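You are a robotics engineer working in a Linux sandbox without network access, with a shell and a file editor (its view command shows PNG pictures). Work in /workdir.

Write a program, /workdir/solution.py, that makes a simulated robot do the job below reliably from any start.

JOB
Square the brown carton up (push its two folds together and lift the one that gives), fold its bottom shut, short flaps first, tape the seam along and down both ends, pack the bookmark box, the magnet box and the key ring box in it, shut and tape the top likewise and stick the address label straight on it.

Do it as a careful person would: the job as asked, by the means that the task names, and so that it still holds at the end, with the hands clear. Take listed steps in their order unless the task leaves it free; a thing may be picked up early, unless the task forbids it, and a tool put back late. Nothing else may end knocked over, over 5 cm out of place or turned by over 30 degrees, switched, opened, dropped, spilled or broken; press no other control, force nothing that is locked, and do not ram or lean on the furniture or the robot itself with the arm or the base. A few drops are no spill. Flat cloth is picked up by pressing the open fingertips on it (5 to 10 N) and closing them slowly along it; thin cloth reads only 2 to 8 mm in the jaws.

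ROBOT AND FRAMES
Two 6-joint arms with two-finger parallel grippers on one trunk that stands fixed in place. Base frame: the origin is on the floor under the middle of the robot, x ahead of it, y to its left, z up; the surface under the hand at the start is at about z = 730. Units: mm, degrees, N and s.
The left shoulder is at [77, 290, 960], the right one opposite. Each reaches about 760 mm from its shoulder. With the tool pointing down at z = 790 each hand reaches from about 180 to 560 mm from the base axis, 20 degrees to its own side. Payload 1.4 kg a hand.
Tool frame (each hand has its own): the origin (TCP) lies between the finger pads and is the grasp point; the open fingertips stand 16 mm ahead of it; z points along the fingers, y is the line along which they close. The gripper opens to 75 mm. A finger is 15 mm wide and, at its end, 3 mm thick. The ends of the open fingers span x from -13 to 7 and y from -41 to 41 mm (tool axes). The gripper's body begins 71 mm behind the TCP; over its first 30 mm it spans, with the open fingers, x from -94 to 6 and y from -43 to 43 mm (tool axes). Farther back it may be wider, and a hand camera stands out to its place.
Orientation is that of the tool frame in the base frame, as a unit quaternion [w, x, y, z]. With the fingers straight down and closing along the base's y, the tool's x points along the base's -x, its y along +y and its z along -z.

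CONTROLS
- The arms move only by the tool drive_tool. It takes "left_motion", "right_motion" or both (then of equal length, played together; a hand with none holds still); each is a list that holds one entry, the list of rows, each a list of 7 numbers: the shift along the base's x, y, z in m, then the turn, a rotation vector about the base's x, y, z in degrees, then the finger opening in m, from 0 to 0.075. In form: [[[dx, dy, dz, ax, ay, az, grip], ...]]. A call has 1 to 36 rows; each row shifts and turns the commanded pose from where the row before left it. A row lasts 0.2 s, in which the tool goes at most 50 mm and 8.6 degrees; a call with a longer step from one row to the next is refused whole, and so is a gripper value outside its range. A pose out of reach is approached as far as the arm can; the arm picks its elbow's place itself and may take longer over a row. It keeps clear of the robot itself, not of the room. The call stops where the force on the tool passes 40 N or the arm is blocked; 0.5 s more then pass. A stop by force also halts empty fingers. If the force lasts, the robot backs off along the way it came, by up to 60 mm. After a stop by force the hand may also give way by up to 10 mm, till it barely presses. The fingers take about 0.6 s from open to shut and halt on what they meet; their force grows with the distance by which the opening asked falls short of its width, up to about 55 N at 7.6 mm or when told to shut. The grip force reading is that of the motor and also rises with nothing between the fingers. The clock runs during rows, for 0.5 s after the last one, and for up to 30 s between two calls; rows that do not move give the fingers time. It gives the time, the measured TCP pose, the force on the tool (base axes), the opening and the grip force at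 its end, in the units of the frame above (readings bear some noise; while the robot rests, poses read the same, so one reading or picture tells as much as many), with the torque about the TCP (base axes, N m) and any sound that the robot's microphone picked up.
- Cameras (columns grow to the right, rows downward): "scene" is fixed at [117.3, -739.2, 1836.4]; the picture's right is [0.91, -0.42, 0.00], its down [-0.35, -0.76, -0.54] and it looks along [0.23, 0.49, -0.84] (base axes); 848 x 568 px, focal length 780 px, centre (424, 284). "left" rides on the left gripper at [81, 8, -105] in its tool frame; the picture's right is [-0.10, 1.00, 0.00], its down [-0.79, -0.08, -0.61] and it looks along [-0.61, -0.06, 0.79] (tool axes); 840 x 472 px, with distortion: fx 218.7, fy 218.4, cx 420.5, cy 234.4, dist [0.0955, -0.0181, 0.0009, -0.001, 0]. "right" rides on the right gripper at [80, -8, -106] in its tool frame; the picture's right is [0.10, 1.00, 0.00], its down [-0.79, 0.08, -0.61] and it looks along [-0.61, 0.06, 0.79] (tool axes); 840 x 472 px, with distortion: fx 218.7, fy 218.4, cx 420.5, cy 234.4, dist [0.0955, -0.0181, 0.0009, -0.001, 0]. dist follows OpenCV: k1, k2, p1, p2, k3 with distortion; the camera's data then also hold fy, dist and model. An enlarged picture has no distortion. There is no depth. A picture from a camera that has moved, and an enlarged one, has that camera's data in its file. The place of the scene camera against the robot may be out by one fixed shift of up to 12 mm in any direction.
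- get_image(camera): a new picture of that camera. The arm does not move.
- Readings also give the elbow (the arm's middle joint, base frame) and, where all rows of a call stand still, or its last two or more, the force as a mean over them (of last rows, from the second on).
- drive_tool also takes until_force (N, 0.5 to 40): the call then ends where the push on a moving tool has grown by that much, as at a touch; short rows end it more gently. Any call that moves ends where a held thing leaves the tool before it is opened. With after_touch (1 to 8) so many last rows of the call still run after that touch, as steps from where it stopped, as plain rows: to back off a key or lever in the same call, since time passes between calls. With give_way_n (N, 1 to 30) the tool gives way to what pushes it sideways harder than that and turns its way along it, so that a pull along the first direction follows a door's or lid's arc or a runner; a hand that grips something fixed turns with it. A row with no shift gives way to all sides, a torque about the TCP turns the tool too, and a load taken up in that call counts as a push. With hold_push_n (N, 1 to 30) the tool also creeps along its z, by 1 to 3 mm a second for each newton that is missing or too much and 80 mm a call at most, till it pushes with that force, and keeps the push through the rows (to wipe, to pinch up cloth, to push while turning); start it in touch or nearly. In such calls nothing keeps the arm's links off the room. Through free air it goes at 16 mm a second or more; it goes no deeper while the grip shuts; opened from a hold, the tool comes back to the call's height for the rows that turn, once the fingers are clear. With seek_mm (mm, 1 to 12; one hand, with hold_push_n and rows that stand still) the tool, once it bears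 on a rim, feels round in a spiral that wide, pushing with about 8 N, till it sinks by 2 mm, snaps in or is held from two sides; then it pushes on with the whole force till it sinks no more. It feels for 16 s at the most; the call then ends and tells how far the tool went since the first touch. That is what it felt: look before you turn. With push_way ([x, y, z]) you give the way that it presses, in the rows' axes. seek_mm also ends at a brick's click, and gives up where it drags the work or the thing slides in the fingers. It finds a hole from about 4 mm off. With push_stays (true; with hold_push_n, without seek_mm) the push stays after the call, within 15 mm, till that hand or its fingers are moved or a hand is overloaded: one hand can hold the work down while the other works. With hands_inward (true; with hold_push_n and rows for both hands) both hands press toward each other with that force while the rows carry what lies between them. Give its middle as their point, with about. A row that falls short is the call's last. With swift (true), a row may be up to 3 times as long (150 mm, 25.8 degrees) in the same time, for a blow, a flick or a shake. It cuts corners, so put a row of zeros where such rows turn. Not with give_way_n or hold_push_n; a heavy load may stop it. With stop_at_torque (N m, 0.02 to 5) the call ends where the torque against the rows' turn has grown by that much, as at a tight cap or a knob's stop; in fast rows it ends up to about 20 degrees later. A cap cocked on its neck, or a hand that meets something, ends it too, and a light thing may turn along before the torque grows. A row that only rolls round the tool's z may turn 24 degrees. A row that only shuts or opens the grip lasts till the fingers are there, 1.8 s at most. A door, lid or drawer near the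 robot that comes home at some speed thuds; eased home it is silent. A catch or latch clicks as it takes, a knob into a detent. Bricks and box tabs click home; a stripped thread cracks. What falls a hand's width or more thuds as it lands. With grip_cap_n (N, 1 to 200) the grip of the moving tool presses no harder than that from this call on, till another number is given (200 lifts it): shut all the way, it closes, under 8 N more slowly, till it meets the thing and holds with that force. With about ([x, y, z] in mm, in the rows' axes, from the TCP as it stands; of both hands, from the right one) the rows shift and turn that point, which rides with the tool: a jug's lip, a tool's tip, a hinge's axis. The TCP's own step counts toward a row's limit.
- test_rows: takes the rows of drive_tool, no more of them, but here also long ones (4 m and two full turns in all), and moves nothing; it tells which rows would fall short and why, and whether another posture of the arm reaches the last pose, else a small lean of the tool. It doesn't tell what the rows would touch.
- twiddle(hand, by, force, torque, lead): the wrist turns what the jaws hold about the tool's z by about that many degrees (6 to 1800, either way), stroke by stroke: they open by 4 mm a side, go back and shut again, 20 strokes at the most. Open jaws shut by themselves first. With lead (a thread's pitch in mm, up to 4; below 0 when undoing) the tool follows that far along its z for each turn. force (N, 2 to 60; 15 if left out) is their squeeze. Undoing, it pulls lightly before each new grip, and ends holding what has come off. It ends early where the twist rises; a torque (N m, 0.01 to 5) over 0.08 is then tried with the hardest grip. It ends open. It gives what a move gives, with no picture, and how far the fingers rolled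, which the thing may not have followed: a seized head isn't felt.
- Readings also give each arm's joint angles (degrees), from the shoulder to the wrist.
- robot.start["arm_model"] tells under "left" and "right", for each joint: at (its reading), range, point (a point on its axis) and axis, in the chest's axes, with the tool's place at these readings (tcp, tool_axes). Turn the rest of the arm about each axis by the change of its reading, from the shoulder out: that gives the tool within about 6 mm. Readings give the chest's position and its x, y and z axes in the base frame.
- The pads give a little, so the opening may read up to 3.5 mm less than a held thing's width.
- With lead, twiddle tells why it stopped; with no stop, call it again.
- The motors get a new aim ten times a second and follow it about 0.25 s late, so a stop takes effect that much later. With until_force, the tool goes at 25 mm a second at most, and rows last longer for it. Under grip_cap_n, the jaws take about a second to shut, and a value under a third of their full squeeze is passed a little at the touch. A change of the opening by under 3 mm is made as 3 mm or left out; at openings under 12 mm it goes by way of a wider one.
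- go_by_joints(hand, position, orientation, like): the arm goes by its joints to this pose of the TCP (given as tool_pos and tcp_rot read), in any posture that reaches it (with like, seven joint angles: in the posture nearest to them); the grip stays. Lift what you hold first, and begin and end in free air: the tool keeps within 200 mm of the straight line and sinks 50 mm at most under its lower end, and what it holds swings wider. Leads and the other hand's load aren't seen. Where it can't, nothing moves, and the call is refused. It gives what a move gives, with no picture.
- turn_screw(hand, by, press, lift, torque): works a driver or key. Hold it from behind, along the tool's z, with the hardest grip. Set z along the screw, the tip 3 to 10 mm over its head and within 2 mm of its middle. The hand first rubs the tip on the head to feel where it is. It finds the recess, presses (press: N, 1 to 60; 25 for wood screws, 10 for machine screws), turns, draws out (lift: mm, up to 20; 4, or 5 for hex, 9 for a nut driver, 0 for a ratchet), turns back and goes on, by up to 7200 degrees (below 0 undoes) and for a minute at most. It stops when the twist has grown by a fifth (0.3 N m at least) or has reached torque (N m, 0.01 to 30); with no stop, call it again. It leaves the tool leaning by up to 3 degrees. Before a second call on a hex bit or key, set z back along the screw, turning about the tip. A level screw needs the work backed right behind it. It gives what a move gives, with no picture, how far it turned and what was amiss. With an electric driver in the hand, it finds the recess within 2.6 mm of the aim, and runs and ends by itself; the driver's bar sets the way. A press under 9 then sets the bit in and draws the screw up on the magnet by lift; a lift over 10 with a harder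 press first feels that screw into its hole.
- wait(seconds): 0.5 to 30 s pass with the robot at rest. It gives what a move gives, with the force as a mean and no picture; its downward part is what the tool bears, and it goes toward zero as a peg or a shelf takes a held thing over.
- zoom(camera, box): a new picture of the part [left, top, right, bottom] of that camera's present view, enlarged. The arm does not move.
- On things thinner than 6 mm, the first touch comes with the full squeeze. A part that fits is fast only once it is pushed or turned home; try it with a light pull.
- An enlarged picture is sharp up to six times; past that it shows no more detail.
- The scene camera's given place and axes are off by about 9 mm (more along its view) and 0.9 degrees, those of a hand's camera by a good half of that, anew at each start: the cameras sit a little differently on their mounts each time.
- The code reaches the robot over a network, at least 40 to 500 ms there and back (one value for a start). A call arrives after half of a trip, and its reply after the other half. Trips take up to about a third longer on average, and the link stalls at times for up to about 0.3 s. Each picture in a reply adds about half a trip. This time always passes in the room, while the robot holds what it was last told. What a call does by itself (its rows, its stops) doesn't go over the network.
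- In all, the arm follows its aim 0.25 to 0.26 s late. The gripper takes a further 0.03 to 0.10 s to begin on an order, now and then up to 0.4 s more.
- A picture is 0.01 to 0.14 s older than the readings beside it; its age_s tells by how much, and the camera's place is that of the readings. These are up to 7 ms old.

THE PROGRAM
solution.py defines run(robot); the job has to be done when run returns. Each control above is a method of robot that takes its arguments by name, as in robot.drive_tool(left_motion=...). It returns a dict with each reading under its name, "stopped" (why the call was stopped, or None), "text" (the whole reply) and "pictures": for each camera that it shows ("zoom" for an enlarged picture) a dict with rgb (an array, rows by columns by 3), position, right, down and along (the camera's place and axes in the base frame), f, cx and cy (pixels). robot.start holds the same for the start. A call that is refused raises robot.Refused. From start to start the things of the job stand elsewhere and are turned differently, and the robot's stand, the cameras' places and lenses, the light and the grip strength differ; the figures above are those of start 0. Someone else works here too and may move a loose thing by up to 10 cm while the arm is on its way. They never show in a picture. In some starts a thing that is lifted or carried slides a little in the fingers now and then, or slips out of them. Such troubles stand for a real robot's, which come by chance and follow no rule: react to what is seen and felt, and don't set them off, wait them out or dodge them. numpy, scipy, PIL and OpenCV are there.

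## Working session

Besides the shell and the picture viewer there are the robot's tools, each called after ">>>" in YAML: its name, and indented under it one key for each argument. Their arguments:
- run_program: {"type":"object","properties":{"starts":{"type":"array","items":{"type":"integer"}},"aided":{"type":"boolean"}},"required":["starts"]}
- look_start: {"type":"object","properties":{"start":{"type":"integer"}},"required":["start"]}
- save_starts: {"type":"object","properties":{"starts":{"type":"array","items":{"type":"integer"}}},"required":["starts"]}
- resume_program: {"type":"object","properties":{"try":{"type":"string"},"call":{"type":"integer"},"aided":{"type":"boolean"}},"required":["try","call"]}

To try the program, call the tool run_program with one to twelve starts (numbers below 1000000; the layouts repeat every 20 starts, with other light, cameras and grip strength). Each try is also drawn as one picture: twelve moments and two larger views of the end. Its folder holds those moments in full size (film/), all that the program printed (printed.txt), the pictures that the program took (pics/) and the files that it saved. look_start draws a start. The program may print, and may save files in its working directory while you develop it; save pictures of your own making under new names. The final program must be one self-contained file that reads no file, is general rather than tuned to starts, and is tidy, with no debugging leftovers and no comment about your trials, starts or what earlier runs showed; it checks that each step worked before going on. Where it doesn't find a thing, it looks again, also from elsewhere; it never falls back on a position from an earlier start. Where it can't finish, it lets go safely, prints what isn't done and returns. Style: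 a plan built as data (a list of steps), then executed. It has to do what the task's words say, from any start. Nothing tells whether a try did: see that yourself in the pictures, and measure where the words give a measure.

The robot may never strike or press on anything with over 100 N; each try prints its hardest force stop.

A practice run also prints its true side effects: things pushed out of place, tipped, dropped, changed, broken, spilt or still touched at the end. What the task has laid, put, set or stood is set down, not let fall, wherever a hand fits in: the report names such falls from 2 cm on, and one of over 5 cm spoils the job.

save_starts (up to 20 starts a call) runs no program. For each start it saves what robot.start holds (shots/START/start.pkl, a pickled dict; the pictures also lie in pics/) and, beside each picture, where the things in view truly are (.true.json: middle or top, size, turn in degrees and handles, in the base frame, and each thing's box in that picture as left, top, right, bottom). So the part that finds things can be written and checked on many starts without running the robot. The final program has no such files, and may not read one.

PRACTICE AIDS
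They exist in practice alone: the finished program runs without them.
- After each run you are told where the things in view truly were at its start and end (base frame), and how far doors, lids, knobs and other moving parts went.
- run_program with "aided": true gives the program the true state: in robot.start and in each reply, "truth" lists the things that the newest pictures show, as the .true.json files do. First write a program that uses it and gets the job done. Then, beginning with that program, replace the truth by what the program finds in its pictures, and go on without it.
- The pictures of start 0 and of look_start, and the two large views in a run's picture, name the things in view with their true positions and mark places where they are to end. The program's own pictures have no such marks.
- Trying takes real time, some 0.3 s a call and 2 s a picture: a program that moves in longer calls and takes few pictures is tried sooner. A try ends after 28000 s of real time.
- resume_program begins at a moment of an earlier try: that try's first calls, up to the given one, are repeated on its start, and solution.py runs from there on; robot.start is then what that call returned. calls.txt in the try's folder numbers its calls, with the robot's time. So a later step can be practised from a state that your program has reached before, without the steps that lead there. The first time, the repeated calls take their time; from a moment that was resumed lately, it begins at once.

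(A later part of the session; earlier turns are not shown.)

```bash
cd /workdir; cat fin/e_find.py fin/f_job.py
```

```text
# ---------------------------------------------------------------- finding things in views

Fit = namedtuple("Fit", "thing match seen")
Fit.__doc__ = "A fitted thing, the share of its visible edges that the views bear out, and their length (mm)."


def edge_samples(thing, spacing=None):
    """For points along the thing's sharp edges: which edge each lies on, and how far along it."""
    edges = np.array(thing.edges())
    counts = np.maximum(1, np.round(np.linalg.norm(edges[:, 1] - edges[:, 0], axis=1) / (spacing or thing.spacing)))
    counts = counts.astype(int) * thing.sharp()
    return np.repeat(np.arange(len(edges)), counts), np.concatenate([(np.arange(n) + 0.5) / max(n, 1) for n in counts])


def edge_points(thing, samples):
    edges = np.array(thing.edges())[samples[0]] @ thing.rotation.T + thing.centre
    return edges[:, 0] + (edges[:, 1] - edges[:, 0]) * samples[1][:, None], unit(edges[:, 1] - edges[:, 0])


def hidden(eye, points, blocks):
    """Which points lie behind one of the blocks."""
    if not blocks:
        return np.zeros(len(points), bool)
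    solids = stacked(blocks)
    start = (eye - solids.centre)[:, None] @ solids.rotation
    way = unit(points - eye) @ solids.rotation + 1e-9
    half = np.maximum(solids.half - 1.5, 0.1)[:, None]
    a, b = (-half - start) / way, (half - start) / way
    entry, leave = np.minimum(a, b).max(-1), np.maximum(a, b).min(-1)
    return ((entry < leave) & (entry > 0) & (entry < np.linalg.norm(points - eye, axis=1) - 2.5)).any(0)


def in_picture(view, points, tangents):
    """Pixels of edge points, the edges' normals there, and pixels per mm along them."""
    pixels = view.pixels(points)
    along = view.pixels(points + tangents) - pixels + 1e-9
    return pixels, unit(along)[:, ::-1] * (1, -1), np.linalg.norm(along, axis=1)


def rough_fits(thing, views, others, spans, keep=4):
    """Tries all poses and shapes within the spans, coarsely. Gives the best few that differ."""
    def steps(name, step):
        return step * np.arange(-(spans.get(name, 0) // step), spans.get(name, 0) // step + 1)

    size = np.linalg.norm(np.reshape(thing.edges(), (-1, 3)), axis=1).max()
    shifts = np.array([(x, y, 0) for x in steps("x", 7) for y in steps("y", 7)], "f4")
    names = [name for name in spans if name not in ("x", "y")]
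    results = []
    for amounts in itertools.product(*(steps(name, min(6, 600 / size) if name == "yaw" else 6) for name in names)):
        shape = thing
        for name, amount in zip(names, amounts):
            shape = shape.varied(name, amount)
        points, tangents = edge_points(shape, edge_samples(shape, 1.6 * shape.spacing))
        screens, score = shape.screens(), np.zeros(len(shifts))
        for view in views:
            plain = ~hidden(view.centre, points, screens + (others if len(shifts) < 200 else []))
            normals = in_picture(view, points[plain], tangents[plain])[1]
            directions = np.round(np.degrees(np.arctan2(normals[:, 1], normals[:, 0])) / 22.5).astype(int) % 8
            moved = points[plain].astype("f4") + shifts[:, None]
            pixels = view.pixels(moved)
            shown = view.shows(moved, pixels)
            cell = np.where(shown[..., None], pixels / 2 + 0.5, 0).astype(int)
            score += ((view.edge_maps[directions, cell[..., 1], cell[..., 0]] - 0.4) * shown).sum(1)
        results += [(score[i], replace(shape, centre=shape.centre + shifts[i])) for i in np.argsort(-score)[:12]]
    chosen, samples = [], edge_samples(thing, 4 * thing.spacing)
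    for _, shape in sorted(results, key=lambda result: -result[0]):
        points = edge_points(shape, samples)[0]
        if all(np.linalg.norm(points - other, axis=1).max() > 17 for _, other in chosen):
            chosen.append((shape, points))
            if len(chosen) == keep:
                break
    return [shape for shape, _ in chosen]


def edge_offsets(view, pixels, normals, reach):
    """How far along its normal the best edge lies from each pixel, and how strong that is."""
    offsets = np.arange(-reach - 0.5, reach + 0.51, 0.5)
    grid = (pixels[:, None] + offsets[:, None] * normals[:, None]).astype("f4")
    sideways_ = (1.5 * normals[:, None, ::-1] * (1, -1)).astype("f4")
    slopes = (sum(cv2.remap(image, grid + k * sideways_, None, cv2.INTER_LINEAR) for k in (-1, 0, 1)) / 3
              for image in view.slopes)
    strength = edge_strength(*slopes, normals[:, None, :1], normals[:, None, 1:])
    peaks = (strength[:, 1:-1] >= strength[:, :-2]) & (strength[:, 1:-1] >= strength[:, 2:])
    strength = strength[:, 1:-1] * peaks
    pick = (strength * np.exp(-(offsets[1:-1] / reach) ** 2 / 2)).argmax(1)
    return offsets[1:-1][pick], strength[np.arange(len(pick)), pick]


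def refine(thing, views, others, names, reaches=(7, 6, 5, 4, 3, 3, 2.5, 2, 2)):
    """Draws the thing's edges onto those in the views, by varying the named values."""
    match = seen = 0
    for reach in reaches:
        samples = edge_samples(thing)
        points, tangents = edge_points(thing, samples)
        moved = [edge_points(thing.varied(name, 0.1), samples)[0] for name in names]
        screens, rows, found = thing.screens() + others, [], []
        for view in views:
            pixels, normals, scale = in_picture(view, points, tangents)
            use = view.shows(points, pixels) & (scale > 0.15) & ~hidden(view.centre, points, screens)
            if use.any():
                slopes = [((view.pixels(p[use]) - pixels[use]) * normals[use]).sum(1) / 0.1 for p in moved]
                rows.append(np.reshape(slopes, (len(names), use.sum())).T)
                found.append(edge_offsets(view, pixels[use], normals[use], reach))
        if not rows:
            return Fit(thing, 0, 0)
        rows, (offset, strength) = np.vstack(rows), np.hstack(found)
        change = np.zeros(len(names))
        for _ in range(4):
            weight = strength ** 2 / (1 + ((offset - rows @ change) / (0.4 * reach)) ** 2)
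            change = np.linalg.solve(rows.T @ (rows * weight[:, None]) + 0.05 * np.eye(len(names)), rows.T @ (weight * offset))
        for name, amount in zip(names, change):
            thing = thing.varied(name, amount)
        match, seen = float(np.mean(np.minimum(strength / 0.45, 1) ** 2)), len(offset) * thing.spacing
    return Fit(thing, match, seen)


def locate(thing, views, others, spans, free=()):
    """The best fit of a thing within the spans; the values named in free are only refined."""
    names = [*spans, *free]
    fits = [refine(rough, views, others, names) for rough in rough_fits(thing, views, others, spans)]
    return max(fits, key=lambda fit: (fit.match - 0.3) * fit.seen)


def colours_from_above(views, sheet):
    """Each view's colours on a level sheet, and where it looks down on that steeply enough."""
    points = sheet_points(sheet)
    for view in views:
        colours, valid = view.sample(view.colours, points)
        valid &= unit(view.centre - points)[..., 2] > 0.5
        valid &= ~hidden(view.centre, points.reshape(-1, 3), ROBOT_BODY).reshape(valid.shape)
        yield view, colours, valid


def table_tints(views):
    """For each camera: how it renders the colour of the table."""
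    sheet, tints = from_above(TABLE_Z, 10, 520, 310, 150, -650), {}
    for hand in HANDS:
        colours = np.vstack([c[valid] for view, c, valid in colours_from_above(views, sheet) if view.hand == hand])
        tints[hand] = np.median(colours[colours[:, 0] > np.median(colours[:, 0])], 0)
    return tints


def coloured(hue):
    """A test for one colour, given as its difference from the table's."""
    def likeness(colours):
        return np.clip(2 - 2.5 * np.linalg.norm(colours[..., 1:] - hue, axis=-1) / norm(hue), 0, 1)
    return likeness


def white_on_dark(colours):
    return np.clip(colours[..., 0] + 0.6, -0.7, 0.7) * coloured(vec(-0.14, -0.26))(colours)


def spot(views, tints, z, likeness, shapes, yaws, near=None, step=3):
    """Where shapes (outline and weight, the later ones on top) best cover a colour, seen from above."""
    sheet = from_above(z, step)
    total = count = 0
    for view, colours, valid in colours_from_above(views, sheet):
        total, count = total + likeness(colours - tints[view.hand]) * valid, count + valid
    image, points = (total / np.maximum(count, 1)).astype("f4"), sheet_points(sheet)
    allowed = True if near is None else np.linalg.norm(points[..., :2] - near[:2], axis=-1) < 170
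    radius = int(max(np.linalg.norm(np.array(outline)[:, 0, :2], axis=1).max() for outline, _ in shapes) / step) + 2

    def answer(yaw):
        kernel = np.zeros((2 * radius + 1,) * 2, "f4")
        for outline, weight in shapes:
            corners = radius - (np.array(outline)[:, 0] @ rz(yaw).T)[:, 1::-1] / step
            cv2.fillPoly(kernel, [np.round(corners * 8).astype("i4")], weight, shift=3)
        cover = cv2.filter2D(image, -1, kernel / kernel[kernel > 0].sum(), borderType=cv2.BORDER_CONSTANT) * allowed
        return float(cover.max()), points.reshape(-1, 3)[cover.argmax()], yaw

    return max(map(answer, yaws), key=lambda result: result[0])


BOXES = {"bookmark box": ((160, 42, 24), vec(-0.34, -0.05)),
         "magnet box": ((110, 55, 32), vec(-0.06, 0.17)),
         "key ring box": ((85, 52, 28), vec(0.18, -0.37))}
TEAL = vec(-0.8, -0.25)
NEARBY = {"x": 7, "y": 7, "yaw": 6}


def find_box(name, views, tints, others, near=None, floor=TABLE_Z):
    size, hue = BOXES[name]
    shapes = [(rectangle(0, 0, size[0] / 2 + 12, size[1] / 2 + 12, 0), -0.5), (rectangle(0, 0, size[0] / 2, size[1] / 2, 0), 1)]
    cover, place, yaw = spot(views, tints, floor + 0.7 * size[2], coloured(hue), shapes, range(-90, 90, 15), near)
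    box = Box(at_height(place, floor + size[2] / 2), rz(yaw), size)
    return locate(box, views, others, {"x": 21, "y": 21, "yaw": 90}) if cover > 0.2 else Fit(box, 0, 0)


def find_gun(views, tints, others, near=None):
    shapes = [(circle(*GUN_HUB[:2], 50, 0), -1), (circle(*GUN_HUB[:2], 36, 0), 1), (rectangle(-88, -17, 64, 13, 0), 1)]
    cover, place, yaw = spot(views, tints, TABLE_Z + 50, coloured(TEAL), shapes, range(-180, 180, 5), near)
    gun = Gun(at_height(place, TABLE_Z + 29), rz(yaw))
    return locate(gun, views, others, {"x": 14, "y": 14, "yaw": 12}) if cover > 0.2 else Fit(gun, 0, 0)


def find_feeder(views, tints, others, near=None):
    shapes = [(rectangle(25, 0, 59, 60, 0), -1.5), (rectangle(0, 0, *LABEL_HALF, 0), 1)]
    cover, place, yaw = spot(views, tints, TABLE_Z + 75, white_on_dark, shapes, range(-80, 81, 5), near)
    feeder = Feeder(place, rz(yaw))
    return locate(feeder, views, others, NEARBY) if cover > 0.2 else Fit(feeder, 0, 0)


def find_leaflet(views, face):
    """Fits the leaflet's outline, starting from points on its face."""
    middle = np.median(face, 0)
    normal = np.linalg.svd(face - face.mean(0), full_matrices=False)[2][2]
    rotation = rz(wrap(heading(normal), 0, 180))
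    foot = middle - rotation @ ry(30)[:, 2] * (middle[2] - TABLE_Z) / cos_sin(30)[0]
    options = [Leaflet(foot + rotation @ (0, shift, 0), rotation) for shift in range(-140, 141, 8)]
    fits = [refine(leaflet, views, ROBOT_BODY, (), (4,)) for leaflet in options]
    return refine(max(fits, key=lambda fit: fit.match).thing, views, ROBOT_BODY, ("x", "y", "yaw"))


def find_table(views, others):
    rough = locate(Table(vec(220, 250, TABLE_Z), np.eye(3)), views[::2], others, {"x": 130, "y": 110})
    return refine(rough.thing, views, others, ("x", "y", "z", "yaw", "roll", "pitch"))


def find_flat_carton(views, others):
    carton = Carton(vec(400, -240, 0), ry(-90), 3.0).resting()
    return locate(carton, views, others, {"x": 170, "y": 190, "yaw": 50})


# ---------------------------------------------------------------- the job's state, and looking at it

CARTON, GUN, FEEDER = "carton", "tape gun", "label feeder"
PARK = {hand: Aim(vec(200, 500 * SIDE[hand], 1040), leaning(50 * SIDE[hand], 20), 75.0) for hand in HANDS}
CLEAR_SIGHT = ry(-9)[:, 2]  # in the tool frame: the middle of what the camera sees past the fingers
GOOD_MATCH = 0.62


class Moved(Trouble):
    """A thing is not where the step was planned for."""


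def nearest_first(*offsets):
    """All combinations of the offsets, those from the start of each list first."""
    ranks = sorted(itertools.product(*(range(len(values)) for values in offsets)), key=norm)
    return [tuple(values[k] for values, k in zip(offsets, rank)) for rank in ranks]


def both_ways(step, count):
    return [0] + [sign * step * k for k in range(1, count + 1) for sign in (1, -1)]


def displacement(a, b):
    return float(np.linalg.norm(a.outline - replace(a, centre=b.centre, rotation=b.rotation).outline, axis=1).max())


def choose(options, score, what, enough=25, least=2):
    option, margin = best(options, score, enough)
    if margin < least:
        raise Trouble(f"there is no room to {what}")
    return option


class Job:
    """What is known of the room, and the means to look at it."""

    def __init__(self, robot):
        self.rig = Rig(robot)
        self.things = self.rig.things
        self.things.update(unknown=Unknown(vec(0, 0, 0), np.eye(3)), table=Table(vec(100, 330, TABLE_Z), np.eye(3)))
        self.tints = self.gun_home = None

    @property
    def carton(self):
        return self.things[CARTON]

    @carton.setter
    def carton(self, carton):
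        self.things[CARTON] = carton

    def space(self, thing, *without, overhang=15):
        """How far a thing would be from all others, and from hanging too far over the table's edge."""
        foot = thing.outline[thing.outline[:, 2] < thing.outline[:, 2].min() + 12]
        return min(gaps(thing.outline, self.rig.solids("table", *without)).min(),
                   overhang + 20 - self.things["table"].overhang(foot))

    def park(self, *hands):
        away = {hand: PARK[hand] for hand in hands if norm(self.rig[hand].aim.tcp - PARK[hand].tcp) > 20}
        self.rig.travel(away)

    def take(self, hand, name):
        self.rig[hand].cargo = self.things.pop(name).seen_from(self.rig[hand].here())

    def view_from(self, hand, eye, target):
        """Takes the camera to about the eye, with the target in plain sight."""
        arm, solids, other = self.rig[hand], self.rig.solids(), self.rig[OTHER[hand]].bulk()

        def aims():
            for *shift, roll in nearest_first((0, -50, 50, -100, -160), both_ways(65, 2), (0, -50, 50, 100), both_ways(30, 3)):
                rotation = axes(target - eye - shift, SHOULDER[hand] - eye - 150 * UP) @ rz(roll) @ ry(9)
                yield Aim(eye + shift - rotation @ arm.model.mount_at, rotation, 75.0 if arm.cargo is None else 0.0)

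        def score(aim, floor):
            q, margin = arm.solve(aim)
            return 3 * margin if 3 * margin <= max(floor, 0) else min(3 * margin, self.rig.clearance(hand, q, 75, solids, other))

        self.rig.travel({hand: choose(aims(), score, f"look with the {hand} hand", least=8)})
        return View(self.rig, hand)

    def screens(self, name):
        """What may hide a thing from the cameras."""
        held = [arm.cargo.carried(arm.here()) for arm in self.rig.arms.values() if arm.cargo is not None]
        standing = [thing for other, thing in self.things.items() if other not in (name, "unknown", "table")]
        return ROBOT_BODY + [part for thing in standing + held for part in thing.blocks()]

    def search(self, name, views, free=()):
        """Looks for a thing in all that the views show, or widely round its last place."""
        others, last = self.screens(name), self.things.get(name)
        if name == CARTON:
            return (find_flat_carton(views, others) if last is None
                    else locate(last, views, others, {"x": 112, "y": 112, "yaw": 30}, free))
        near = None if last is None else last.centre
        if name in BOXES:
            return find_box(name, views, self.tints, others, near)
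        return (find_gun if name == GUN else find_feeder)(views, self.tints, others, near)

    def accept(self, name, fit):
        """Notes a fit if it is good, and tells whether it was."""
        good = fit.match > GOOD_MATCH and fit.seen > 250
        if good:
            thing = fit.thing
            if name in BOXES and name in self.things:
                thing = thing.placed(thing.centre, wrap(thing.yaw, self.things[name].yaw, 180))
            self.things[name] = thing
        return good

    def find(self, name, hand, free=(), spans=None):
        """Goes and looks at a thing, from more and more places until it is found."""
        views = []
        for turn, out, height in ((0, 170, 300), (-50, 200, 280), (50, 200, 280), (0, 60, 350)):
            target = self.things[name].centre
            away = rz(turn) @ unit(at_height(SHOULDER[hand] - target, 0))
            views.append(self.view_from(hand, target + out * away + height * UP, target))
            close = locate(self.things[name], views, self.screens(name), {**NEARBY, **(spans or {})}, free)
            if self.accept(name, close) or self.accept(name, self.search(name, views, free)):
                return
        raise Trouble(f"the {name} can't be found")

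    def glance(self, name, hands, free=(), spans=None):
        """Looks at a thing from where the hands are. Tells whether it was seen near its last place."""
        views = [View(self.rig, hand) for hand in hands]
        return self.accept(name, locate(self.things[name], views, self.screens(name), {**NEARBY, **(spans or {})}, free))

    def approach(self, name, goals, free=()):
        """Brings the hands up to a thing and makes sure that it still lies there."""
        goals = {hand: goals[hand] for hand in HANDS if hand in goals}
        before = self.things[name]
        self.rig.travel(goals)
        if not self.glance(name, goals, free):
            self.find(name, next(iter(goals)), free)
            if displacement(before, self.things[name]) < 18:
                self.rig.travel(goals)
        if displacement(before, self.things[name]) >= 18:
            raise Moved(f"the {name} has moved")


CALIBRATION_JOINTS = {
    LEFT: ((43, 43, 50, 55, 123, 38), (29, 35, 70, 34, 52, -52), (19, 31, 102, -16, 20, -9),
           (50, 19, 155, -75, 110, 84), (39, 35, 62, 70, 82, -76), (-57, 13, 134, 72, 27, 3),
           (20, 39, 60, 75, 67, 58), (94, 1, 152, -72, 158, -85), (15, -73, 146, 35, 65, 62)),
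    RIGHT: ((36, 42, 71, 76, 156, 94), (-35, 14, 153, -53, 30, 42), (-21, 35, 83, 66, 47, 43),
            (36, 39, 75, 78, 122, -21), (-18, 7, 115, 14, 38, -100), (32, 4, 155, -73, 121, 33),
            (57, 6, 151, -42, 158, -110), (37, 48, 45, 58, 111, 38), (32, -54, 165, -9, 123, 44))}
# Eyes and targets: a first round over the table, and a second for what that missed.
SURVEYS = ({LEFT: (((290, 230, 1090), (340, 170, 730)), ((420, 120, 1100), (580, 80, 760)), ((300, 60, 1090), (330, -30, 730))),
            RIGHT: (((300, -200, 1100), (360, -170, 730)), ((420, -300, 1100), (560, -250, 740)),
                    ((380, -500, 1090), (520, -560, 750)), ((260, -480, 1090), (300, -570, 730)))},
           {LEFT: (((260, 60, 1060), (220, 90, 730)), ((400, 280, 1080), (560, 120, 760)), ((380, -20, 1100), (480, -60, 730))),
            RIGHT: (((260, -330, 1080), (260, -280, 730)), ((380, -120, 1100), (500, -40, 730)), ((330, -640, 1060), (440, -620, 750)))})


def look_round(job, sights, hand):
    views = [job.view_from(hand, vec(*eye), vec(*target)) for eye, target in sights[hand]]
    job.park(hand)
    return views


def survey(job):
    """Calibrates the arms on the table and the leaflet, and finds all things of the job."""
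    rig, views, overview = job.rig, [], []
    job.park(*HANDS)
    for hand in HANDS:
        for joints in CALIBRATION_JOINTS[hand]:
            rig.travel({hand: Aim(*forward(hand, vec(*joints)), 75.0)})
            views.append(View(rig, hand))
        overview += look_round(job, SURVEYS[0], hand)
    views += overview
    leaflet = find_leaflet(views[::2], calibrate(rig, views))
    if leaflet.match < GOOD_MATCH:
        raise Trouble("the leaflet can't be made out")
    job.things["leaflet"], job.tints = leaflet.thing, table_tints(views)
    missing = [FEEDER, *BOXES, GUN, CARTON]
    for sights in (*SURVEYS[1:], None):
        missing = [name for name in missing if not job.accept(name, job.search(name, overview))]
        if missing and sights is None:
            raise Trouble(f"the {' and the '.join(missing)} can't be found")
        if missing:
            overview += [view for hand in HANDS for view in look_round(job, sights, hand)]
    table = find_table(views, job.screens("table"))
    if table.match < GOOD_MATCH:
        raise Trouble("the table's edges can't be made out")
    job.things["table"] = level(rig, table.thing, views)
    for name in ("leaflet", FEEDER, *BOXES, GUN, CARTON):
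        job.things[name] = refine(job.things[name], views, job.screens(name), ("x", "y", "yaw"), (4, 3, 2, 2)).thing
    del job.things["unknown"]
```

```bash
cd /workdir; cat fin/g_clear.py fin/z_plan.py dev/hook.py dev/bld dev/dry2 dev/off.py dev/ed.py
```

```text
# ---------------------------------------------------------------- picking things up and making room

WORK_EDGE = 70  # the carton is worked on to the right of this y
GUN_EDGE = -520  # the tape gun waits to the right of this y
GRASP_Z = TABLE_Z + 22
Grasp = namedtuple("Grasp", "tilt offset flip lean")
Grasp.__doc__ = "How a box is taken across its width: the tool's tilt and place along it, its heading, its lean across it."
BOX_GRASPS = [Grasp(*values, lean) for lean in (0, 12, -12) for values in nearest_first(both_ways(10, 4), (0, 15, -15), (0, 180))]


def box_aim(box, grasp):
    """The open hand round a box."""
    height = GRASP_Z - 0.1 * abs(grasp.tilt) + 0.45 * abs(grasp.lean)
    rotation = box.rotation @ rx(grasp.lean) @ leaning(grasp.flip, grasp.tilt)
    return Aim(at_height(box.at(grasp.offset, 0, 0), height), rotation, min(75.0, box.size[1] + 18 + 0.5 * abs(grasp.lean)))


def grasp_ease(job, hand, name, box, grasp, floor):
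    aim = box_aim(box, grasp)
    return job.rig.ease([{hand: aim}, {hand: aim.up(60)}], [name], floor)


def pick_box(job, hand, name, grasp):
    rig = job.rig
    job.approach(name, {hand: box_aim(job.things[name], grasp).up(60).gripping(75.0)})
    box = job.things[name]
    aim = box_aim(box, grasp)
    rig.move({hand: aim.up(38)})
    rig.settle(hand)
    if rig.move({hand: aim}, speed=5, touch=7):
        rig.move({hand: aim.up(60)})
        job.find(name, hand)
        raise Trouble(f"the fingers met something beside the {name}")
    rig.settle(hand)
    rig.grip([hand], 0.0, 14)
    if abs(rig[hand].gap() - box.size[1] + 2) > 5:
        rig.grip([hand], aim.grip)
        rig.move({hand: aim.up(60)})
        raise Trouble(f"the {name} is not between the fingers")
    del job.things[name]
    rig[hand].cargo = box.seen_from(box_aim(box, grasp._replace(lean=0)).up(0.45 * abs(grasp.lean)))
    rig.move({hand: rig[hand].aim.up(55)}, speed=12)


def set_down(job, hand, name, target, opening):
    """Lowers what the hand holds onto the target's place and lets go of it."""
    rig, arm = job.rig, job.rig[hand]
    aim = arm.cargo.aim_for(target)
    rig.move({hand: aim.up(14)}, speed=12)
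    rig.settle(hand)
    rig.move({hand: aim.up(-1)}, speed=4)
    job.things[name], arm.cargo = target, None
    rig.grip([hand], opening)


def move_box(job, hand, name, target, grasp):
    rig = job.rig
    job.park(OTHER[hand])
    pick_box(job, hand, name, grasp)
    there = box_aim(target, grasp._replace(lean=0))
    rig.travel({hand: there.up(55).gripping(0.0)}, speed=30)
    set_down(job, hand, name, target, there.grip)
    rig.move({hand: there.up(60)}, {hand: there.up(60).gripping(75.0)})
    if not job.glance(name, [hand]):
        job.find(name, hand)


def best_move(job, hand, name, targets, enough=12):
    """The first of the targets that a box can be moved to with ease: the target and grasp, and the margin."""
    grasps = ((grasp, grasp_ease(job, hand, name, job.things[name], grasp, 2)) for grasp in BOX_GRASPS)
    grasps = list(itertools.islice(((grasp, margin) for grasp, margin in grasps if margin > 2), 30))

    def score(option, floor):
        target, (grasp, margin) = option
        return margin if margin <= floor else min(margin, grasp_ease(job, hand, name, target, grasp._replace(lean=0), floor))

    option, margin = best(itertools.product(targets, grasps), score, min(enough, max([0] + [m for _, m in grasps])))
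    return option and (option[0], option[1][0]), margin


def box_places(job, name):
    """Free places for a box left of the work, the most out of the way first."""
    box, table = job.things[name], job.things["table"]
    solids, places = job.rig.solids("table", name), []
    for x, y, yaw in itertools.product(range(30, 400, 15), range(20, 220, 12), (0, 90, 30, -30)):
        place = box.placed(table.at(x, -y, 0), yaw)
        jaws = np.array([place.at(k, side * (box.size[1] / 2 + 14), 0) for k in (-15, 15) for side in (1, -1)])
        if (place.outline[:, 1].min() > WORK_EDGE + 8 and table.overhang(place.outline) < 12 and place.centre[0] > 200
                and gaps(place.outline, solids).min() > 19 and gaps(jaws, solids).min() > 10):
            places.append((y + 0.15 * x + 0.2 * abs(yaw), place))
    places = [place for _, place in sorted(places, key=lambda entry: entry[0])][:60]
    return [place.placed(place.centre, place.yaw + flip) for place in places for flip in (0, 180)]


def staging(job, names):
    """Moves that get these boxes out of the way one after the other, or None."""
    before, moves = dict(job.things), []
    for name in names:
        move, margin = best_move(job, LEFT, name, box_places(job, name))
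        if margin < 2:
            break
        moves.append((name, *move))
        job.things[name] = move[0]
    job.things.update(before)
    return moves if len(moves) == len(names) else None


def clear_boxes(job):
    """Sets the boxes that lie in the way of the carton aside, to the left."""
    def in_the_way():
        return {name for name in BOXES if job.things[name].outline[:, 1].min() < WORK_EDGE - 5}

    for _ in BOXES:
        orders = (order for count in range(1, 4) for order in itertools.permutations(BOXES, count) if in_the_way() <= set(order))
        if not in_the_way():
            return
        moves = next(filter(None, (staging(job, order) for order in orders)), None)
        if moves is None:
            raise Trouble("there is no room to set the boxes aside")
        move_box(job, LEFT, *moves[0])


# -- the tape gun

def gun_aim(gun, along, tool):
    return Aim(gun.at(along, -17, 0), gun.rotation @ tool, 60.0)


def carrying_grasp(gun, tilt=0):
    return gun_aim(gun, -60, leaning(0, tilt))


def working_grasp(gun, tilt=18):
    return gun_aim(gun, -38, leaning(0, tilt, 180))


def gun_moments(aim):
    return [{RIGHT: aim}, {RIGHT: aim.up(90)}]


def pick_gun(job, grasp):
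    rig = job.rig
    job.find(GUN, RIGHT)
    job.approach(GUN, {RIGHT: grasp(job.things[GUN]).up(90).gripping(75.0)})
    aim = grasp(job.things[GUN])
    rig.move({RIGHT: aim.up(45)})
    rig.settle(RIGHT)
    if rig.move({RIGHT: aim}, speed=5, touch=7):
        rig.move({RIGHT: aim.up(90)})
        raise Trouble("the fingers met something beside the tape gun's handle")
    rig.settle(RIGHT)
    rig.grip([RIGHT], 0.0)
    if not 17 < rig[RIGHT].gap() < 26:
        rig.grip([RIGHT], aim.grip)
        rig.move({RIGHT: aim.up(90)})
        raise Trouble("the tape gun's handle is not between the fingers")
    job.take(RIGHT, GUN)


def shift_gun(job, target):
    """Carries the gun, just off the table, to another place."""
    rig, gun = job.rig, job.things[GUN]
    tilt = choose((0, 10, 20, 30, -10), lambda tilt, floor: rig.ease(
        [moment for place in (gun, target) for moment in gun_moments(carrying_grasp(place, tilt))], [GUN], floor),
        "move the tape gun", enough=15)
    pick_gun(job, lambda place: carrying_grasp(place, tilt))
    cargo, lifted = rig[RIGHT].cargo, rig[RIGHT].aim.up(18)
    job.gun_home = job.gun_home or cargo.carried(rig[RIGHT].here())
    rig.move({RIGHT: lifted}, {RIGHT: cargo.aim_for(target).up(18)}, speed=10, turn=4)
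    set_down(job, RIGHT, GUN, target, 60.0)
    rig.move({RIGHT: rig[RIGHT].aim.up(90)})
    job.find(GUN, RIGHT)
    if displacement(job.things[GUN], target) > 25:
        raise Trouble("the tape gun is not where it was to be set down")


def ready_gun(job):
    """Lays the gun out of the carton's way, turned so that it can be taken for taping."""
    gun = job.things[GUN]

    def score(place, floor):
        moments = gun_moments(carrying_grasp(place, 10)) + gun_moments(working_grasp(place))
        return min(job.rig.ease(moments, [GUN], floor), job.space(place, GUN, overhang=70),
                   GUN_EDGE + 25 - place.outline[:, 1].max())

    spots = itertools.product(range(280, 480, 20), range(-700, -520, 20), (35, 45, 55))
    places = sorted((gun.placed(vec(x, y, 0), yaw) for x, y, yaw in spots), key=lambda place: displacement(gun, place))
    job.park(LEFT)
    shift_gun(job, choose(places, score, "lay the tape gun ready"))


def return_gun(job):
    job.park(LEFT)
    shift_gun(job, job.things[GUN].placed(job.gun_home.centre, job.gun_home.yaw))


# ---------------------------------------------------------------- the plan

Step = namedtuple("Step", "words action arguments", defaults=((),))
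PLAN = [
    Step("find the things", survey),
]
TRIES = 4


def back_off(job):
    """Lets go of the carton and takes the hands away from it."""
    rig = job.rig
    for hand in HANDS:
        arm = rig[hand]
        if arm.cargo is not None or norm(arm.aim.tcp - PARK[hand].tcp) < 20:
            continue
        here = arm.here().gripping(max(arm.gap(), min(arm.gap() + 25, 75.0) * (arm.read("finger_force") > 4)))
        ways = [[here, here.back(back), here.back(back).up(up)] for back in (50, 25, 0) for up in (50, 20, 0)]
        way, margin = best(ways, lambda aims, floor: min(arm.solve(aim)[1] for aim in aims[1:]), 0)
        try:
            rig.move(*({hand: aim} for aim in way), speed=12, loose=True)
        except Trouble as trouble:
            print(f"Backing off: {trouble}.")


def attempt(job, step):
    """Tries a step a few times, and tells whether it was done."""
    for _ in range(TRIES):
        try:
            step.action(job, *step.arguments)
            return True
        except (Trouble, job.rig.robot.Refused) as trouble:
            print(f"Trying to {step.words}: {trouble}.")
            if not isinstance(trouble, Moved):
                back_off(job)
    return False


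def run(robot):
    job = Job(robot)
    for number, step in enumerate(PLAN):
        if not attempt(job, step):
            print("Not done: " + "; ".join(step.words for step in PLAN[number:]) + ".")
            return
    print("The carton is packed, taped shut and labelled.")


# ======================= DEV HOOKS =======================
import pickle, time, base64, zlib, traceback, copy, builtins, sys, types
np.set_printoptions(precision=1, suppress=True, linewidth=200)
_log = open('log.txt', 'w')
def log(*a): builtins.print(*a, file=_log, flush=True)
class Spy:
    def __init__(s, rb):
        s.rb, s.start, s.Refused, s.n, s.truth, s.r, s.pics = rb, rb.start, rb.Refused, 0, {}, rb.start, 0
        s.note(rb.start)
    def note(s, r):
        for t in r.get('truth', []): s.truth[t['name'].replace('brown carton ', '')] = t
    def __getattr__(s, name):
        def call(**k):
            r = getattr(s.rb, name)(**k); s.n += 1; s.note(r)
            if name in ('get_image', 'zoom'): s.pics += 1; return r
            s.r = r
            extra = [l.split(';')[0][:110] for l in r['text'].split('\n') if l and not l.startswith(('left_', 'right_', 'time_s', 'chest', 'left joints', 'right joints'))]
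            f = sys._getframe(1); names = []
            while f:
                if f.f_code.co_name not in ('send', '<lambda>', 'run', '<module>', 'follow') and 'solution' in f.f_code.co_filename: names.append(f'{f.f_code.co_name}:{f.f_lineno}' if f.f_code.co_name not in ('move', 'travel', 'grip', 'settle', 'feel_down') else f.f_code.co_name[0])
                f = f.f_back
            hs = [h for h in HANDS if h + '_motion' in k]
            def true(h):
                q = vec(*r[h + '_joint angles'])[[0, 1, 3, 4, 5, 6]]; p, R = RIG[0][h].pose(q + RIG[0][h].model.error(q)); return p + R @ TIP
            log(f'#{s.n}', '/'.join([n for n in names if len(n) > 1][:1] + [n for n in names if len(n) == 1][-1:]), *[f'{h[0].upper()}{true(h).round().astype(int).tolist()} F{np.round(r[h + "_contact_force"]).astype(int).tolist()} g{r[h + "_finger_gap"]:.0f}'.replace(', ', ',') for h in hs], s.state(), *(['>>'] + extra if extra else []))
            return r
        return call
    def state(s):
        T = s.truth; f = lambda n: (f'{T[n]["now"]:.0f}' if n in T else '?')
        o = (f'c{np.round(s.carton()[0]).astype(int).tolist()}'.replace(', ', ',') + ' w' + f('left wall') if 'left wall' in T else '') + ''.join(' ' + e[0] + ':' + ','.join(f(f'{a} {e} flap') for a in ('left', 'right', 'front', 'back')) for e in ('bottom', 'top') if 'left wall' in T)
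        o = o.replace('-0,', '0,').replace('-0 ', '0 ')
        if o == getattr(s, 'last', None): return ''
        s.last = o; return o
    def carton(s):
        T = s.truth
        if 'right wall' in T: return ((vec(*T['left wall']['centre']) + T['right wall']['centre']) / 2,)
        return (vec(*T['left wall']['centre']),)
RIG = []; SPY = []; _views = open('views.pkl', 'wb')
_rig_init, _view_init = Rig.__init__, View.__init__
def _ri(self, robot): _rig_init(self, robot); RIG[:] = [self]
def _vi(self, rig, hand):
    _view_init(self, rig, hand); self.number = SPY[0].pics
    pickle.dump(dict({k: v for k, v in self.__dict__.items() if k not in ('rgb', 'free_range')}, truth=dict(SPY[0].truth), call=SPY[0].n), _views); _views.flush()
Rig.__init__, View.__init__ = _ri, _vi
class Pk(pickle.Pickler):
    def persistent_id(s, o):
        if isinstance(o, Spy): return 'robot'
        if isinstance(o, View): return 'view'
        if isinstance(o, type) and globals().get(o.__name__) is o and o.__module__ not in ('builtins', 'numpy'): return 'class ' + o.__name__
class Un(pickle.Unpickler):
    def persistent_load(s, i): return SPY[0] if i == 'robot' else None if i == 'view' else globals()[i[6:]]
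def dump(o, name):
    with open(name, 'wb') as f: Pk(f).dump(o)
def undump(b):
    import io
    return Un(io.BytesIO(b)).load()
def spy(robot): SPY[:] = [Spy(robot)]; return SPY[0]
_accept = Job.accept
def truth_error(name, thing, T):
    try:
        if name == CARTON:
            W = np.array([T[n + ' wall']['centre'] for n in ('left', 'right', 'back') if n + ' wall' in T], float)
            M = np.array([thing.at(*thing.wall(s)[0]) for s in SIDES]); E = M[cdist(W, M).argmin(1)] - W
            return f'err{E.mean(0).round().astype(int).tolist()}~{np.abs(E - E.mean(0)).max():.0f} sh{thing.shear:.0f} fl{np.round(thing.flaps).astype(int).tolist()}'
        t = T[{GUN: 'teal tape gun', FEEDER: 'address label'}.get(name, name)]
        return f'err{(thing.centre - t["centre"]).round().astype(int).tolist()} {wrap(thing.yaw - t["yaw"], 0, 90):.1f}'
    except Exception as e: return '?'
def _acc(self, name, fit):
    ok = _accept(self, name, fit); t = fit.thing
    log(f'  see {name.split()[0]} p{SPY[0].pics} m{fit.match:.2f}/{fit.seen} {t.centre.round().astype(int).tolist()} y{t.yaw:.0f} {truth_error(name, t, SPY[0].truth)}'.replace(', ', ','), '' if ok else 'REJECTED')
    if not globals().get('DRY'): dump(dict(name=name, fit=fit, things=self.things, pics=SPY[0].pics, models={h: self.rig[h].model for h in HANDS}), f'fit{SPY[0].pics:03d}.pkl') if SPY[0].pics > 25 or RESUME else None
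    return ok
Job.accept = _acc
RESUME = globals().get('RESUME'); STOP = globals().get('STOP', 999); TRIES = globals().get('DEV_TRIES', TRIES)
def print(*a): builtins.print(*a); log('PRINT', *a)
_attempt, _run, _Job = attempt, run, Job
def attempt(job, step):
    k = [id(s) for s in PLAN].index(id(step)); first = RESUME[0] if RESUME else 0
    if k < first or k > STOP: return True
    t = time.process_time(); log(f'== {k} {step.words}')
    try: ok = _attempt(job, step)
    except Exception: log(traceback.format_exc()[-900:]); raise
    log(f'== {k} {"done" if ok else "FAILED"} call {SPY[0].n + (RESUME[2] if RESUME else 0)} cpu {time.process_time() - t:.0f}')
    if ok: dump(job, f'state{k + 1:02d}_{SPY[0].n + (RESUME[2] if RESUME else 0)}.pkl')
    return ok
def run(robot):
    global Job
    robot = spy(robot)
    if RESUME:
        job = undump(zlib.decompress(base64.b64decode(RESUME[1]))); RIG[:] = [job.rig]; Job = lambda robot: job
        if globals().get('PATCH'): PATCH(job)
    _run(robot)
#!/usr/bin/env python3
"""bld final | bld [from=RUN:STEP] [stop=STEP] [tries=N] [dev files]"""
import sys,glob,zlib,base64,os,py_compile
src=''.join(open(f).read() for f in sorted(glob.glob('/workdir/fin/[a-z]_*.py'))); o=dict(a.split('=') for a in sys.argv[1:] if '=' in a)
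if sys.argv[1:]!=['final']:
    src+='\n\n'
    if 'from' in o:
        r,k=o['from'].split(':'); d=glob.glob(f'/workdir/runs/{r}' if '_' in r else f'/workdir/runs/{r}*')[0]; f=glob.glob(f'{d}/state{int(k):02d}_*.pkl')[0]; call=int(f[:-4].split('_')[-1])
        src+=f'RESUME=({int(k)},{base64.b64encode(zlib.compress(open(f,"rb").read()))!r},{call})\n'; print('resume',os.path.basename(d),call)
    if 'stop' in o: src+=f'STOP={o["stop"]}\n'
    if 'tries' in o: src+=f'DEV_TRIES={o["tries"]}\n'
    for f in ['hook.py']+[a for a in sys.argv[1:] if '=' not in a]: src+=open('/workdir/dev/'+f).read()
open('/workdir/solution.py','w').write(src); py_compile.compile('/workdir/solution.py',doraise=True)
#!/usr/bin/env python3
"""dry2 START: runs solution.py on a kinematic mock"""
import sys,os,traceback,time
sys.path.insert(0,'/workdir/dev')
from lay import *
class Mock:
    class Refused(Exception): pass
    def __init__(s,n):
        s.start=start(n); s.r=dict(s.start,text='',stopped=None); s.r.pop('pictures'); s.pose={h:(np.array(s.r[h+'_tool_pos']),quat2R(s.r[h+'_tcp_rot'])) for h in('left','right')}; s.rows=0
    def put(s,h,p,R):
        q,m=ik(h,p,R); s.pose[h]=p,R; s.r[h+'_tool_pos']=p; s.r[h+'_tcp_rot']=R2quat(R); s.r[h+'_joint angles']=np.insert(q,2,0)
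    def drive_tool(s,**k):
        s.r=dict(s.r,stopped=None)
        for h in('left','right'):
            if h+'_motion' not in k: continue
            rows=k[h+'_motion'][0]; p,R=s.pose[h]; assert 0<len(rows)<=36; s.rows+=len(rows)
            if 'until_force' in k: rows=rows[:max(1,len(rows)//2)]; s.r['stopped']="as much as was asked; on the row's line"
            for w in rows:
                assert np.linalg.norm(w[:3])<.0501 and np.linalg.norm(w[3:6])<8.61 and 0<=w[6]<=.075,w
                p=p+np.array(w[:3])*1000; R=rv(w[3:6])@R; s.r[h+'_finger_gap']=w[6]*1000
            s.put(h,p,R)
        return s.r
    def wait(s,**k): return s.r
    def get_image(s,camera): return dict(pictures=s.start['pictures'])
    def zoom(s,camera,box): return dict(pictures=dict(zoom=s.start['pictures']['scene']))
m=Mock(int(sys.argv[1])); os.makedirs('/tmp/dry',exist_ok=True); os.chdir('/tmp/dry'); t=time.time()
import types; mod=types.ModuleType('solution'); sys.modules['solution']=mod; g=mod.__dict__; g['DRY']=m; exec(compile(open('/workdir/solution.py').read(),'solution.py','exec'),g)
try: g['run'](m); print('dry ok',m.rows,'rows',round(time.time()-t),'s')
except Exception as e: print('DRY FAIL',repr(e)[:300],[(f.name,f.lineno) for f in traceback.extract_tb(e.__traceback__)][1:],m.rows,round(time.time()-t))
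"""offline access to the final modules and to recorded runs"""
import sys,os,glob,types,json,pickle
os.makedirs('/tmp/off',exist_ok=True); os.chdir('/tmp/off')
_src=''.join(open(f).read() for f in sorted(glob.glob('/workdir/fin/[a-z]_*.py')))+open('/workdir/dev/hook.py').read()
mod=types.ModuleType('solution'); sys.modules['solution']=mod; exec(compile(_src,'/tmp/off/solution.py','exec'),mod.__dict__); open('/tmp/off/solution.py','w').write(_src)
globals().update({k:v for k,v in mod.__dict__.items() if not k.startswith('__')})
mod.Fixed=namedtuple('Fixed','solids'); mod.SPY[:]=[None]; mod._log=sys.stdout
def rundir(r): return sorted(glob.glob(f'/workdir/runs/{r}' if '_' in r else f'/workdir/runs/{r}*'))[0] if r else sorted(glob.glob('/workdir/runs/*'),key=os.path.getmtime)[-1]
def obj(r,name): return undump(open(glob.glob(f'{rundir(r)}/{name}*')[0],'rb').read())
def metas(r):
    f=open(rundir(r)+'/views.pkl','rb'); o=[]
    while True:
        try: o.append(pickle.load(f))
        except EOFError: return o
def views_of(r,rig=None,pick=None):
    fs=[f for f in sorted(glob.glob(rundir(r)+'/pics/*.png'),key=lambda f:int(os.path.basename(f).split('_')[0])) if not os.path.basename(f).startswith('000')]
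    M=metas(r); o=[]; fs=fs[len(fs)-M[-1]['number']:] if len(fs)>M[-1]['number'] and False else fs
    for k,m in enumerate(M):
        if pick is not None and k not in pick and k-len(M) not in pick: continue
        v=View.__new__(View); v.__dict__.update(m); v.file=fs[m['number']-1]; assert v.hand in v.file,(v.file,v.hand); v.rgb=cv2.imread(v.file)[...,::-1].copy()
        if rig: v.place(rig)
        o.append(v)
    return o
def save(im,n='a'): cv2.imwrite(f'/workdir/w/{n}.png',np.ascontiguousarray(im[...,::-1]))
def tile(ims,cols):
    ims=list(ims)+[np.zeros_like(ims[0])]*(-len(ims)%cols); return np.vstack([np.hstack(ims[i:i+cols]) for i in range(0,len(ims),cols)])
def true_things(s):
    T={}
    for f in glob.glob(f'/workdir/shots/{s%20}/pics/*.true.json'):
        for t in json.load(open(f))['things']: T[t['name']]=t
    return T
import os
def sub(f,a,b):
    f=f if '/' in f else '/workdir/fin/'+[n for n in sorted(os.listdir('/workdir/fin')) if n.startswith(f)][0]
    s=open(f).read(); assert s.count(a)==1,(f,s.count(a),a); open(f,'w').write(s.replace(a,b))
```

```bash
cd /workdir; for s in 2 3 6 8 11 13 14 16 17; do echo "--- $s"; grep -E "see|==|PRINT|Trace|Error" runs/072_start$s/log.txt | tail -9 | cut -c1-140; done; ls runs/072_start14 runs/072_start0
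```

```text
--- 2
== 0 find the things
  see label p25 m0.93/1164 [659,41,805] y29 err[-12,-3,0] -0.2 
  see bookmark p25 m0.91/1656 [393,198,742] y-28 err[-12,-3,0] -0.5 
  see magnet p25 m0.89/2376 [487,86,746] y7 err[-11,-3,0] 0.1 
  see key p25 m0.91/1548 [297,6,744] y3 err[-13,-2,0] 0.2 
  see tape p25 m0.77/3888 [462,-528,759] y5 err[-19,-3,0] -0.9 
  see carton p25 m0.84/8656 [441,-209,738] y-11 err[-15,-3,2]~2 sh3 fl[0,0,0,0] 
== 0 done call 71 cpu 85
PRINT The carton is packed, taped shut and labelled.
--- 3
== 0 find the things
  see label p25 m0.93/1620 [557,81,805] y3 err[10,-2,0] 0.4 
  see bookmark p25 m0.85/2280 [443,126,742] y65 err[9,-2,0] 0.5 
  see magnet p25 m0.87/2472 [402,-11,746] y-2 err[11,-3,0] 0.4 
  see key p25 m0.95/1080 [277,50,744] y-69 err[9,-2,0] 0.1 
  see tape p25 m0.74/3753 [356,-545,759] y26 err[5,-3,0] 1.2 
  see carton p25 m0.88/9008 [402,-267,738] y-7 err[9,-1,2]~2 sh3 fl[0,0,0,0] 
== 0 done call 62 cpu 89
PRINT The carton is packed, taped shut and labelled.
--- 6
== 0 find the things
  see label p25 m0.99/1656 [531,65,805] y-6 err[2,-1,0] -0.4 
  see bookmark p25 m1.00/1380 [312,157,742] y-92 err[1,0,0] 0.3 
  see magnet p25 m0.96/2160 [416,62,746] y-60 err[2,1,0] 0.3 
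  see key p25 m0.90/1296 [247,3,744] y1 err[3,-1,0] -0.2 
  see tape p25 m0.78/3303 [473,-597,759] y3 err[-1,2,0] -0.3 
  see carton p25 m0.87/6768 [285,-271,738] y-5 err[1,0,1]~1 sh3 fl[0,0,0,0] 
== 0 done call 56 cpu 86
PRINT The carton is packed, taped shut and labelled.
--- 8
== 0 find the things
  see label p25 m1.00/732 [649,188,805] y-24 err[-1,-4,0] -0.1 
  see bookmark p25 m0.95/1656 [457,273,742] y-33 err[0,-3,0] -0.5 
  see magnet p25 m0.90/2412 [500,112,746] y-4 err[0,-5,0] 0.3 
  see key p25 m0.95/1164 [356,128,744] y-48 err[0,-4,0] -0.7 
  see tape p25 m0.75/4896 [527,-515,759] y24 err[-6,-5,0] -0.9 
  see carton p25 m0.81/8176 [369,-137,738] y9 err[-1,-3,2]~2 sh3 fl[0,0,0,0] 
== 0 done call 64 cpu 81
PRINT The carton is packed, taped shut and labelled.
--- 11
== 0 find the things
  see label p25 m0.90/1236 [678,66,805] y-0 err[3,-4,0] -0.0 
  see bookmark p25 m0.66/2244 [480,162,742] y4 err[-2,-4,0] 0.2 
  see magnet p25 m0.84/3012 [557,2,746] y-1 err[0,-5,0] 0.1 
  see key p25 m0.86/1332 [345,80,744] y-89 err[-1,-5,0] -0.6 
  see tape p25 m0.78/3429 [529,-580,759] y10 err[-5,-4,0] -0.4 
  see carton p25 m0.81/8544 [500,-253,738] y1 err[0,-3,2]~2 sh3 fl[0,0,0,0] 
== 0 done call 56 cpu 83
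PRINT The carton is packed, taped shut and labelled.
--- 13
== 0 find the things
  see label p25 m0.80/1404 [608,117,805] y3 err[1,-7,0] -0.6 
  see bookmark p25 m0.90/1728 [374,139,742] y-64 err[2,-4,0] -1.5 
  see magnet p25 m0.85/2724 [498,56,746] y-58 err[1,-2,0] -0.6 
  see key p25 m0.89/1824 [343,-7,744] y35 err[2,-2,0] -0.3 
  see tape p25 m0.80/3150 [502,-582,759] y2 err[-7,-2,0] 0.2 
  see carton p25 m0.89/8720 [465,-242,738] y-3 err[-1,-2,2]~2 sh3 fl[0,0,0,0] 
== 0 done call 62 cpu 81
PRINT The carton is packed, taped shut and labelled.
--- 14
== 0 find the things
  see label p25 m0.99/1620 [626,20,805] y-0 err[1,0,0] -0.1 
  see bookmark p25 m0.91/1788 [368,139,742] y-44 err[2,1,0] -0.3 
  see magnet p25 m0.94/2784 [520,-4,746] y-35 err[1,1,0] -0.2 
  see key p25 m0.99/1884 [351,-24,744] y-6 err[1,1,0] -0.0 
  see tape p25 m0.84/3636 [481,-624,759] y11 err[-3,2,0] 0.6 
--- 16
== 0 find the things
  see label p25 m0.95/1704 [598,66,805] y21 err[6,-1,0] 0.3 
  see bookmark p25 m0.95/2580 [485,96,742] y80 err[5,-1,0] -0.1 
  see magnet p25 m0.95/2112 [563,-93,746] y-71 err[6,1,0] 0.6 
  see key p25 m0.97/1848 [387,-83,744] y16 err[6,-1,0] -0.4 
  see tape p25 m0.81/3915 [469,-599,759] y9 err[4,1,0] -0.7 
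--- 17
== 0 find the things
  see label p25 m0.74/1116 [668,43,805] y36 err[-8,3,0] -0.5 
  see bookmark p25 m0.81/2796 [551,95,742] y78 err[-11,1,0] -0.0 
  see magnet p25 m0.79/2508 [436,5,746] y4 err[-10,2,0] 2.1 
  see key p25 m0.79/1404 [353,123,744] y-41 err[-11,0,0] 0.7 
  see tape p25 m0.64/3717 [447,-584,759] y16 err[-10,-1,0] 0.2 
  see carton p25 m0.76/7552 [482,-276,738] y13 err[-5,2,2]~2 sh3 fl[0,0,0,0] 
== 0 done call 54 cpu 83
PRINT The carton is packed, taped shut and labelled.
runs/072_start0:
log.txt
pics
printed.txt
solution.py
views.pkl

runs/072_start14:
calls.txt
film
film.png
log.txt
pics
printed.txt
solution.py
views.pkl
```

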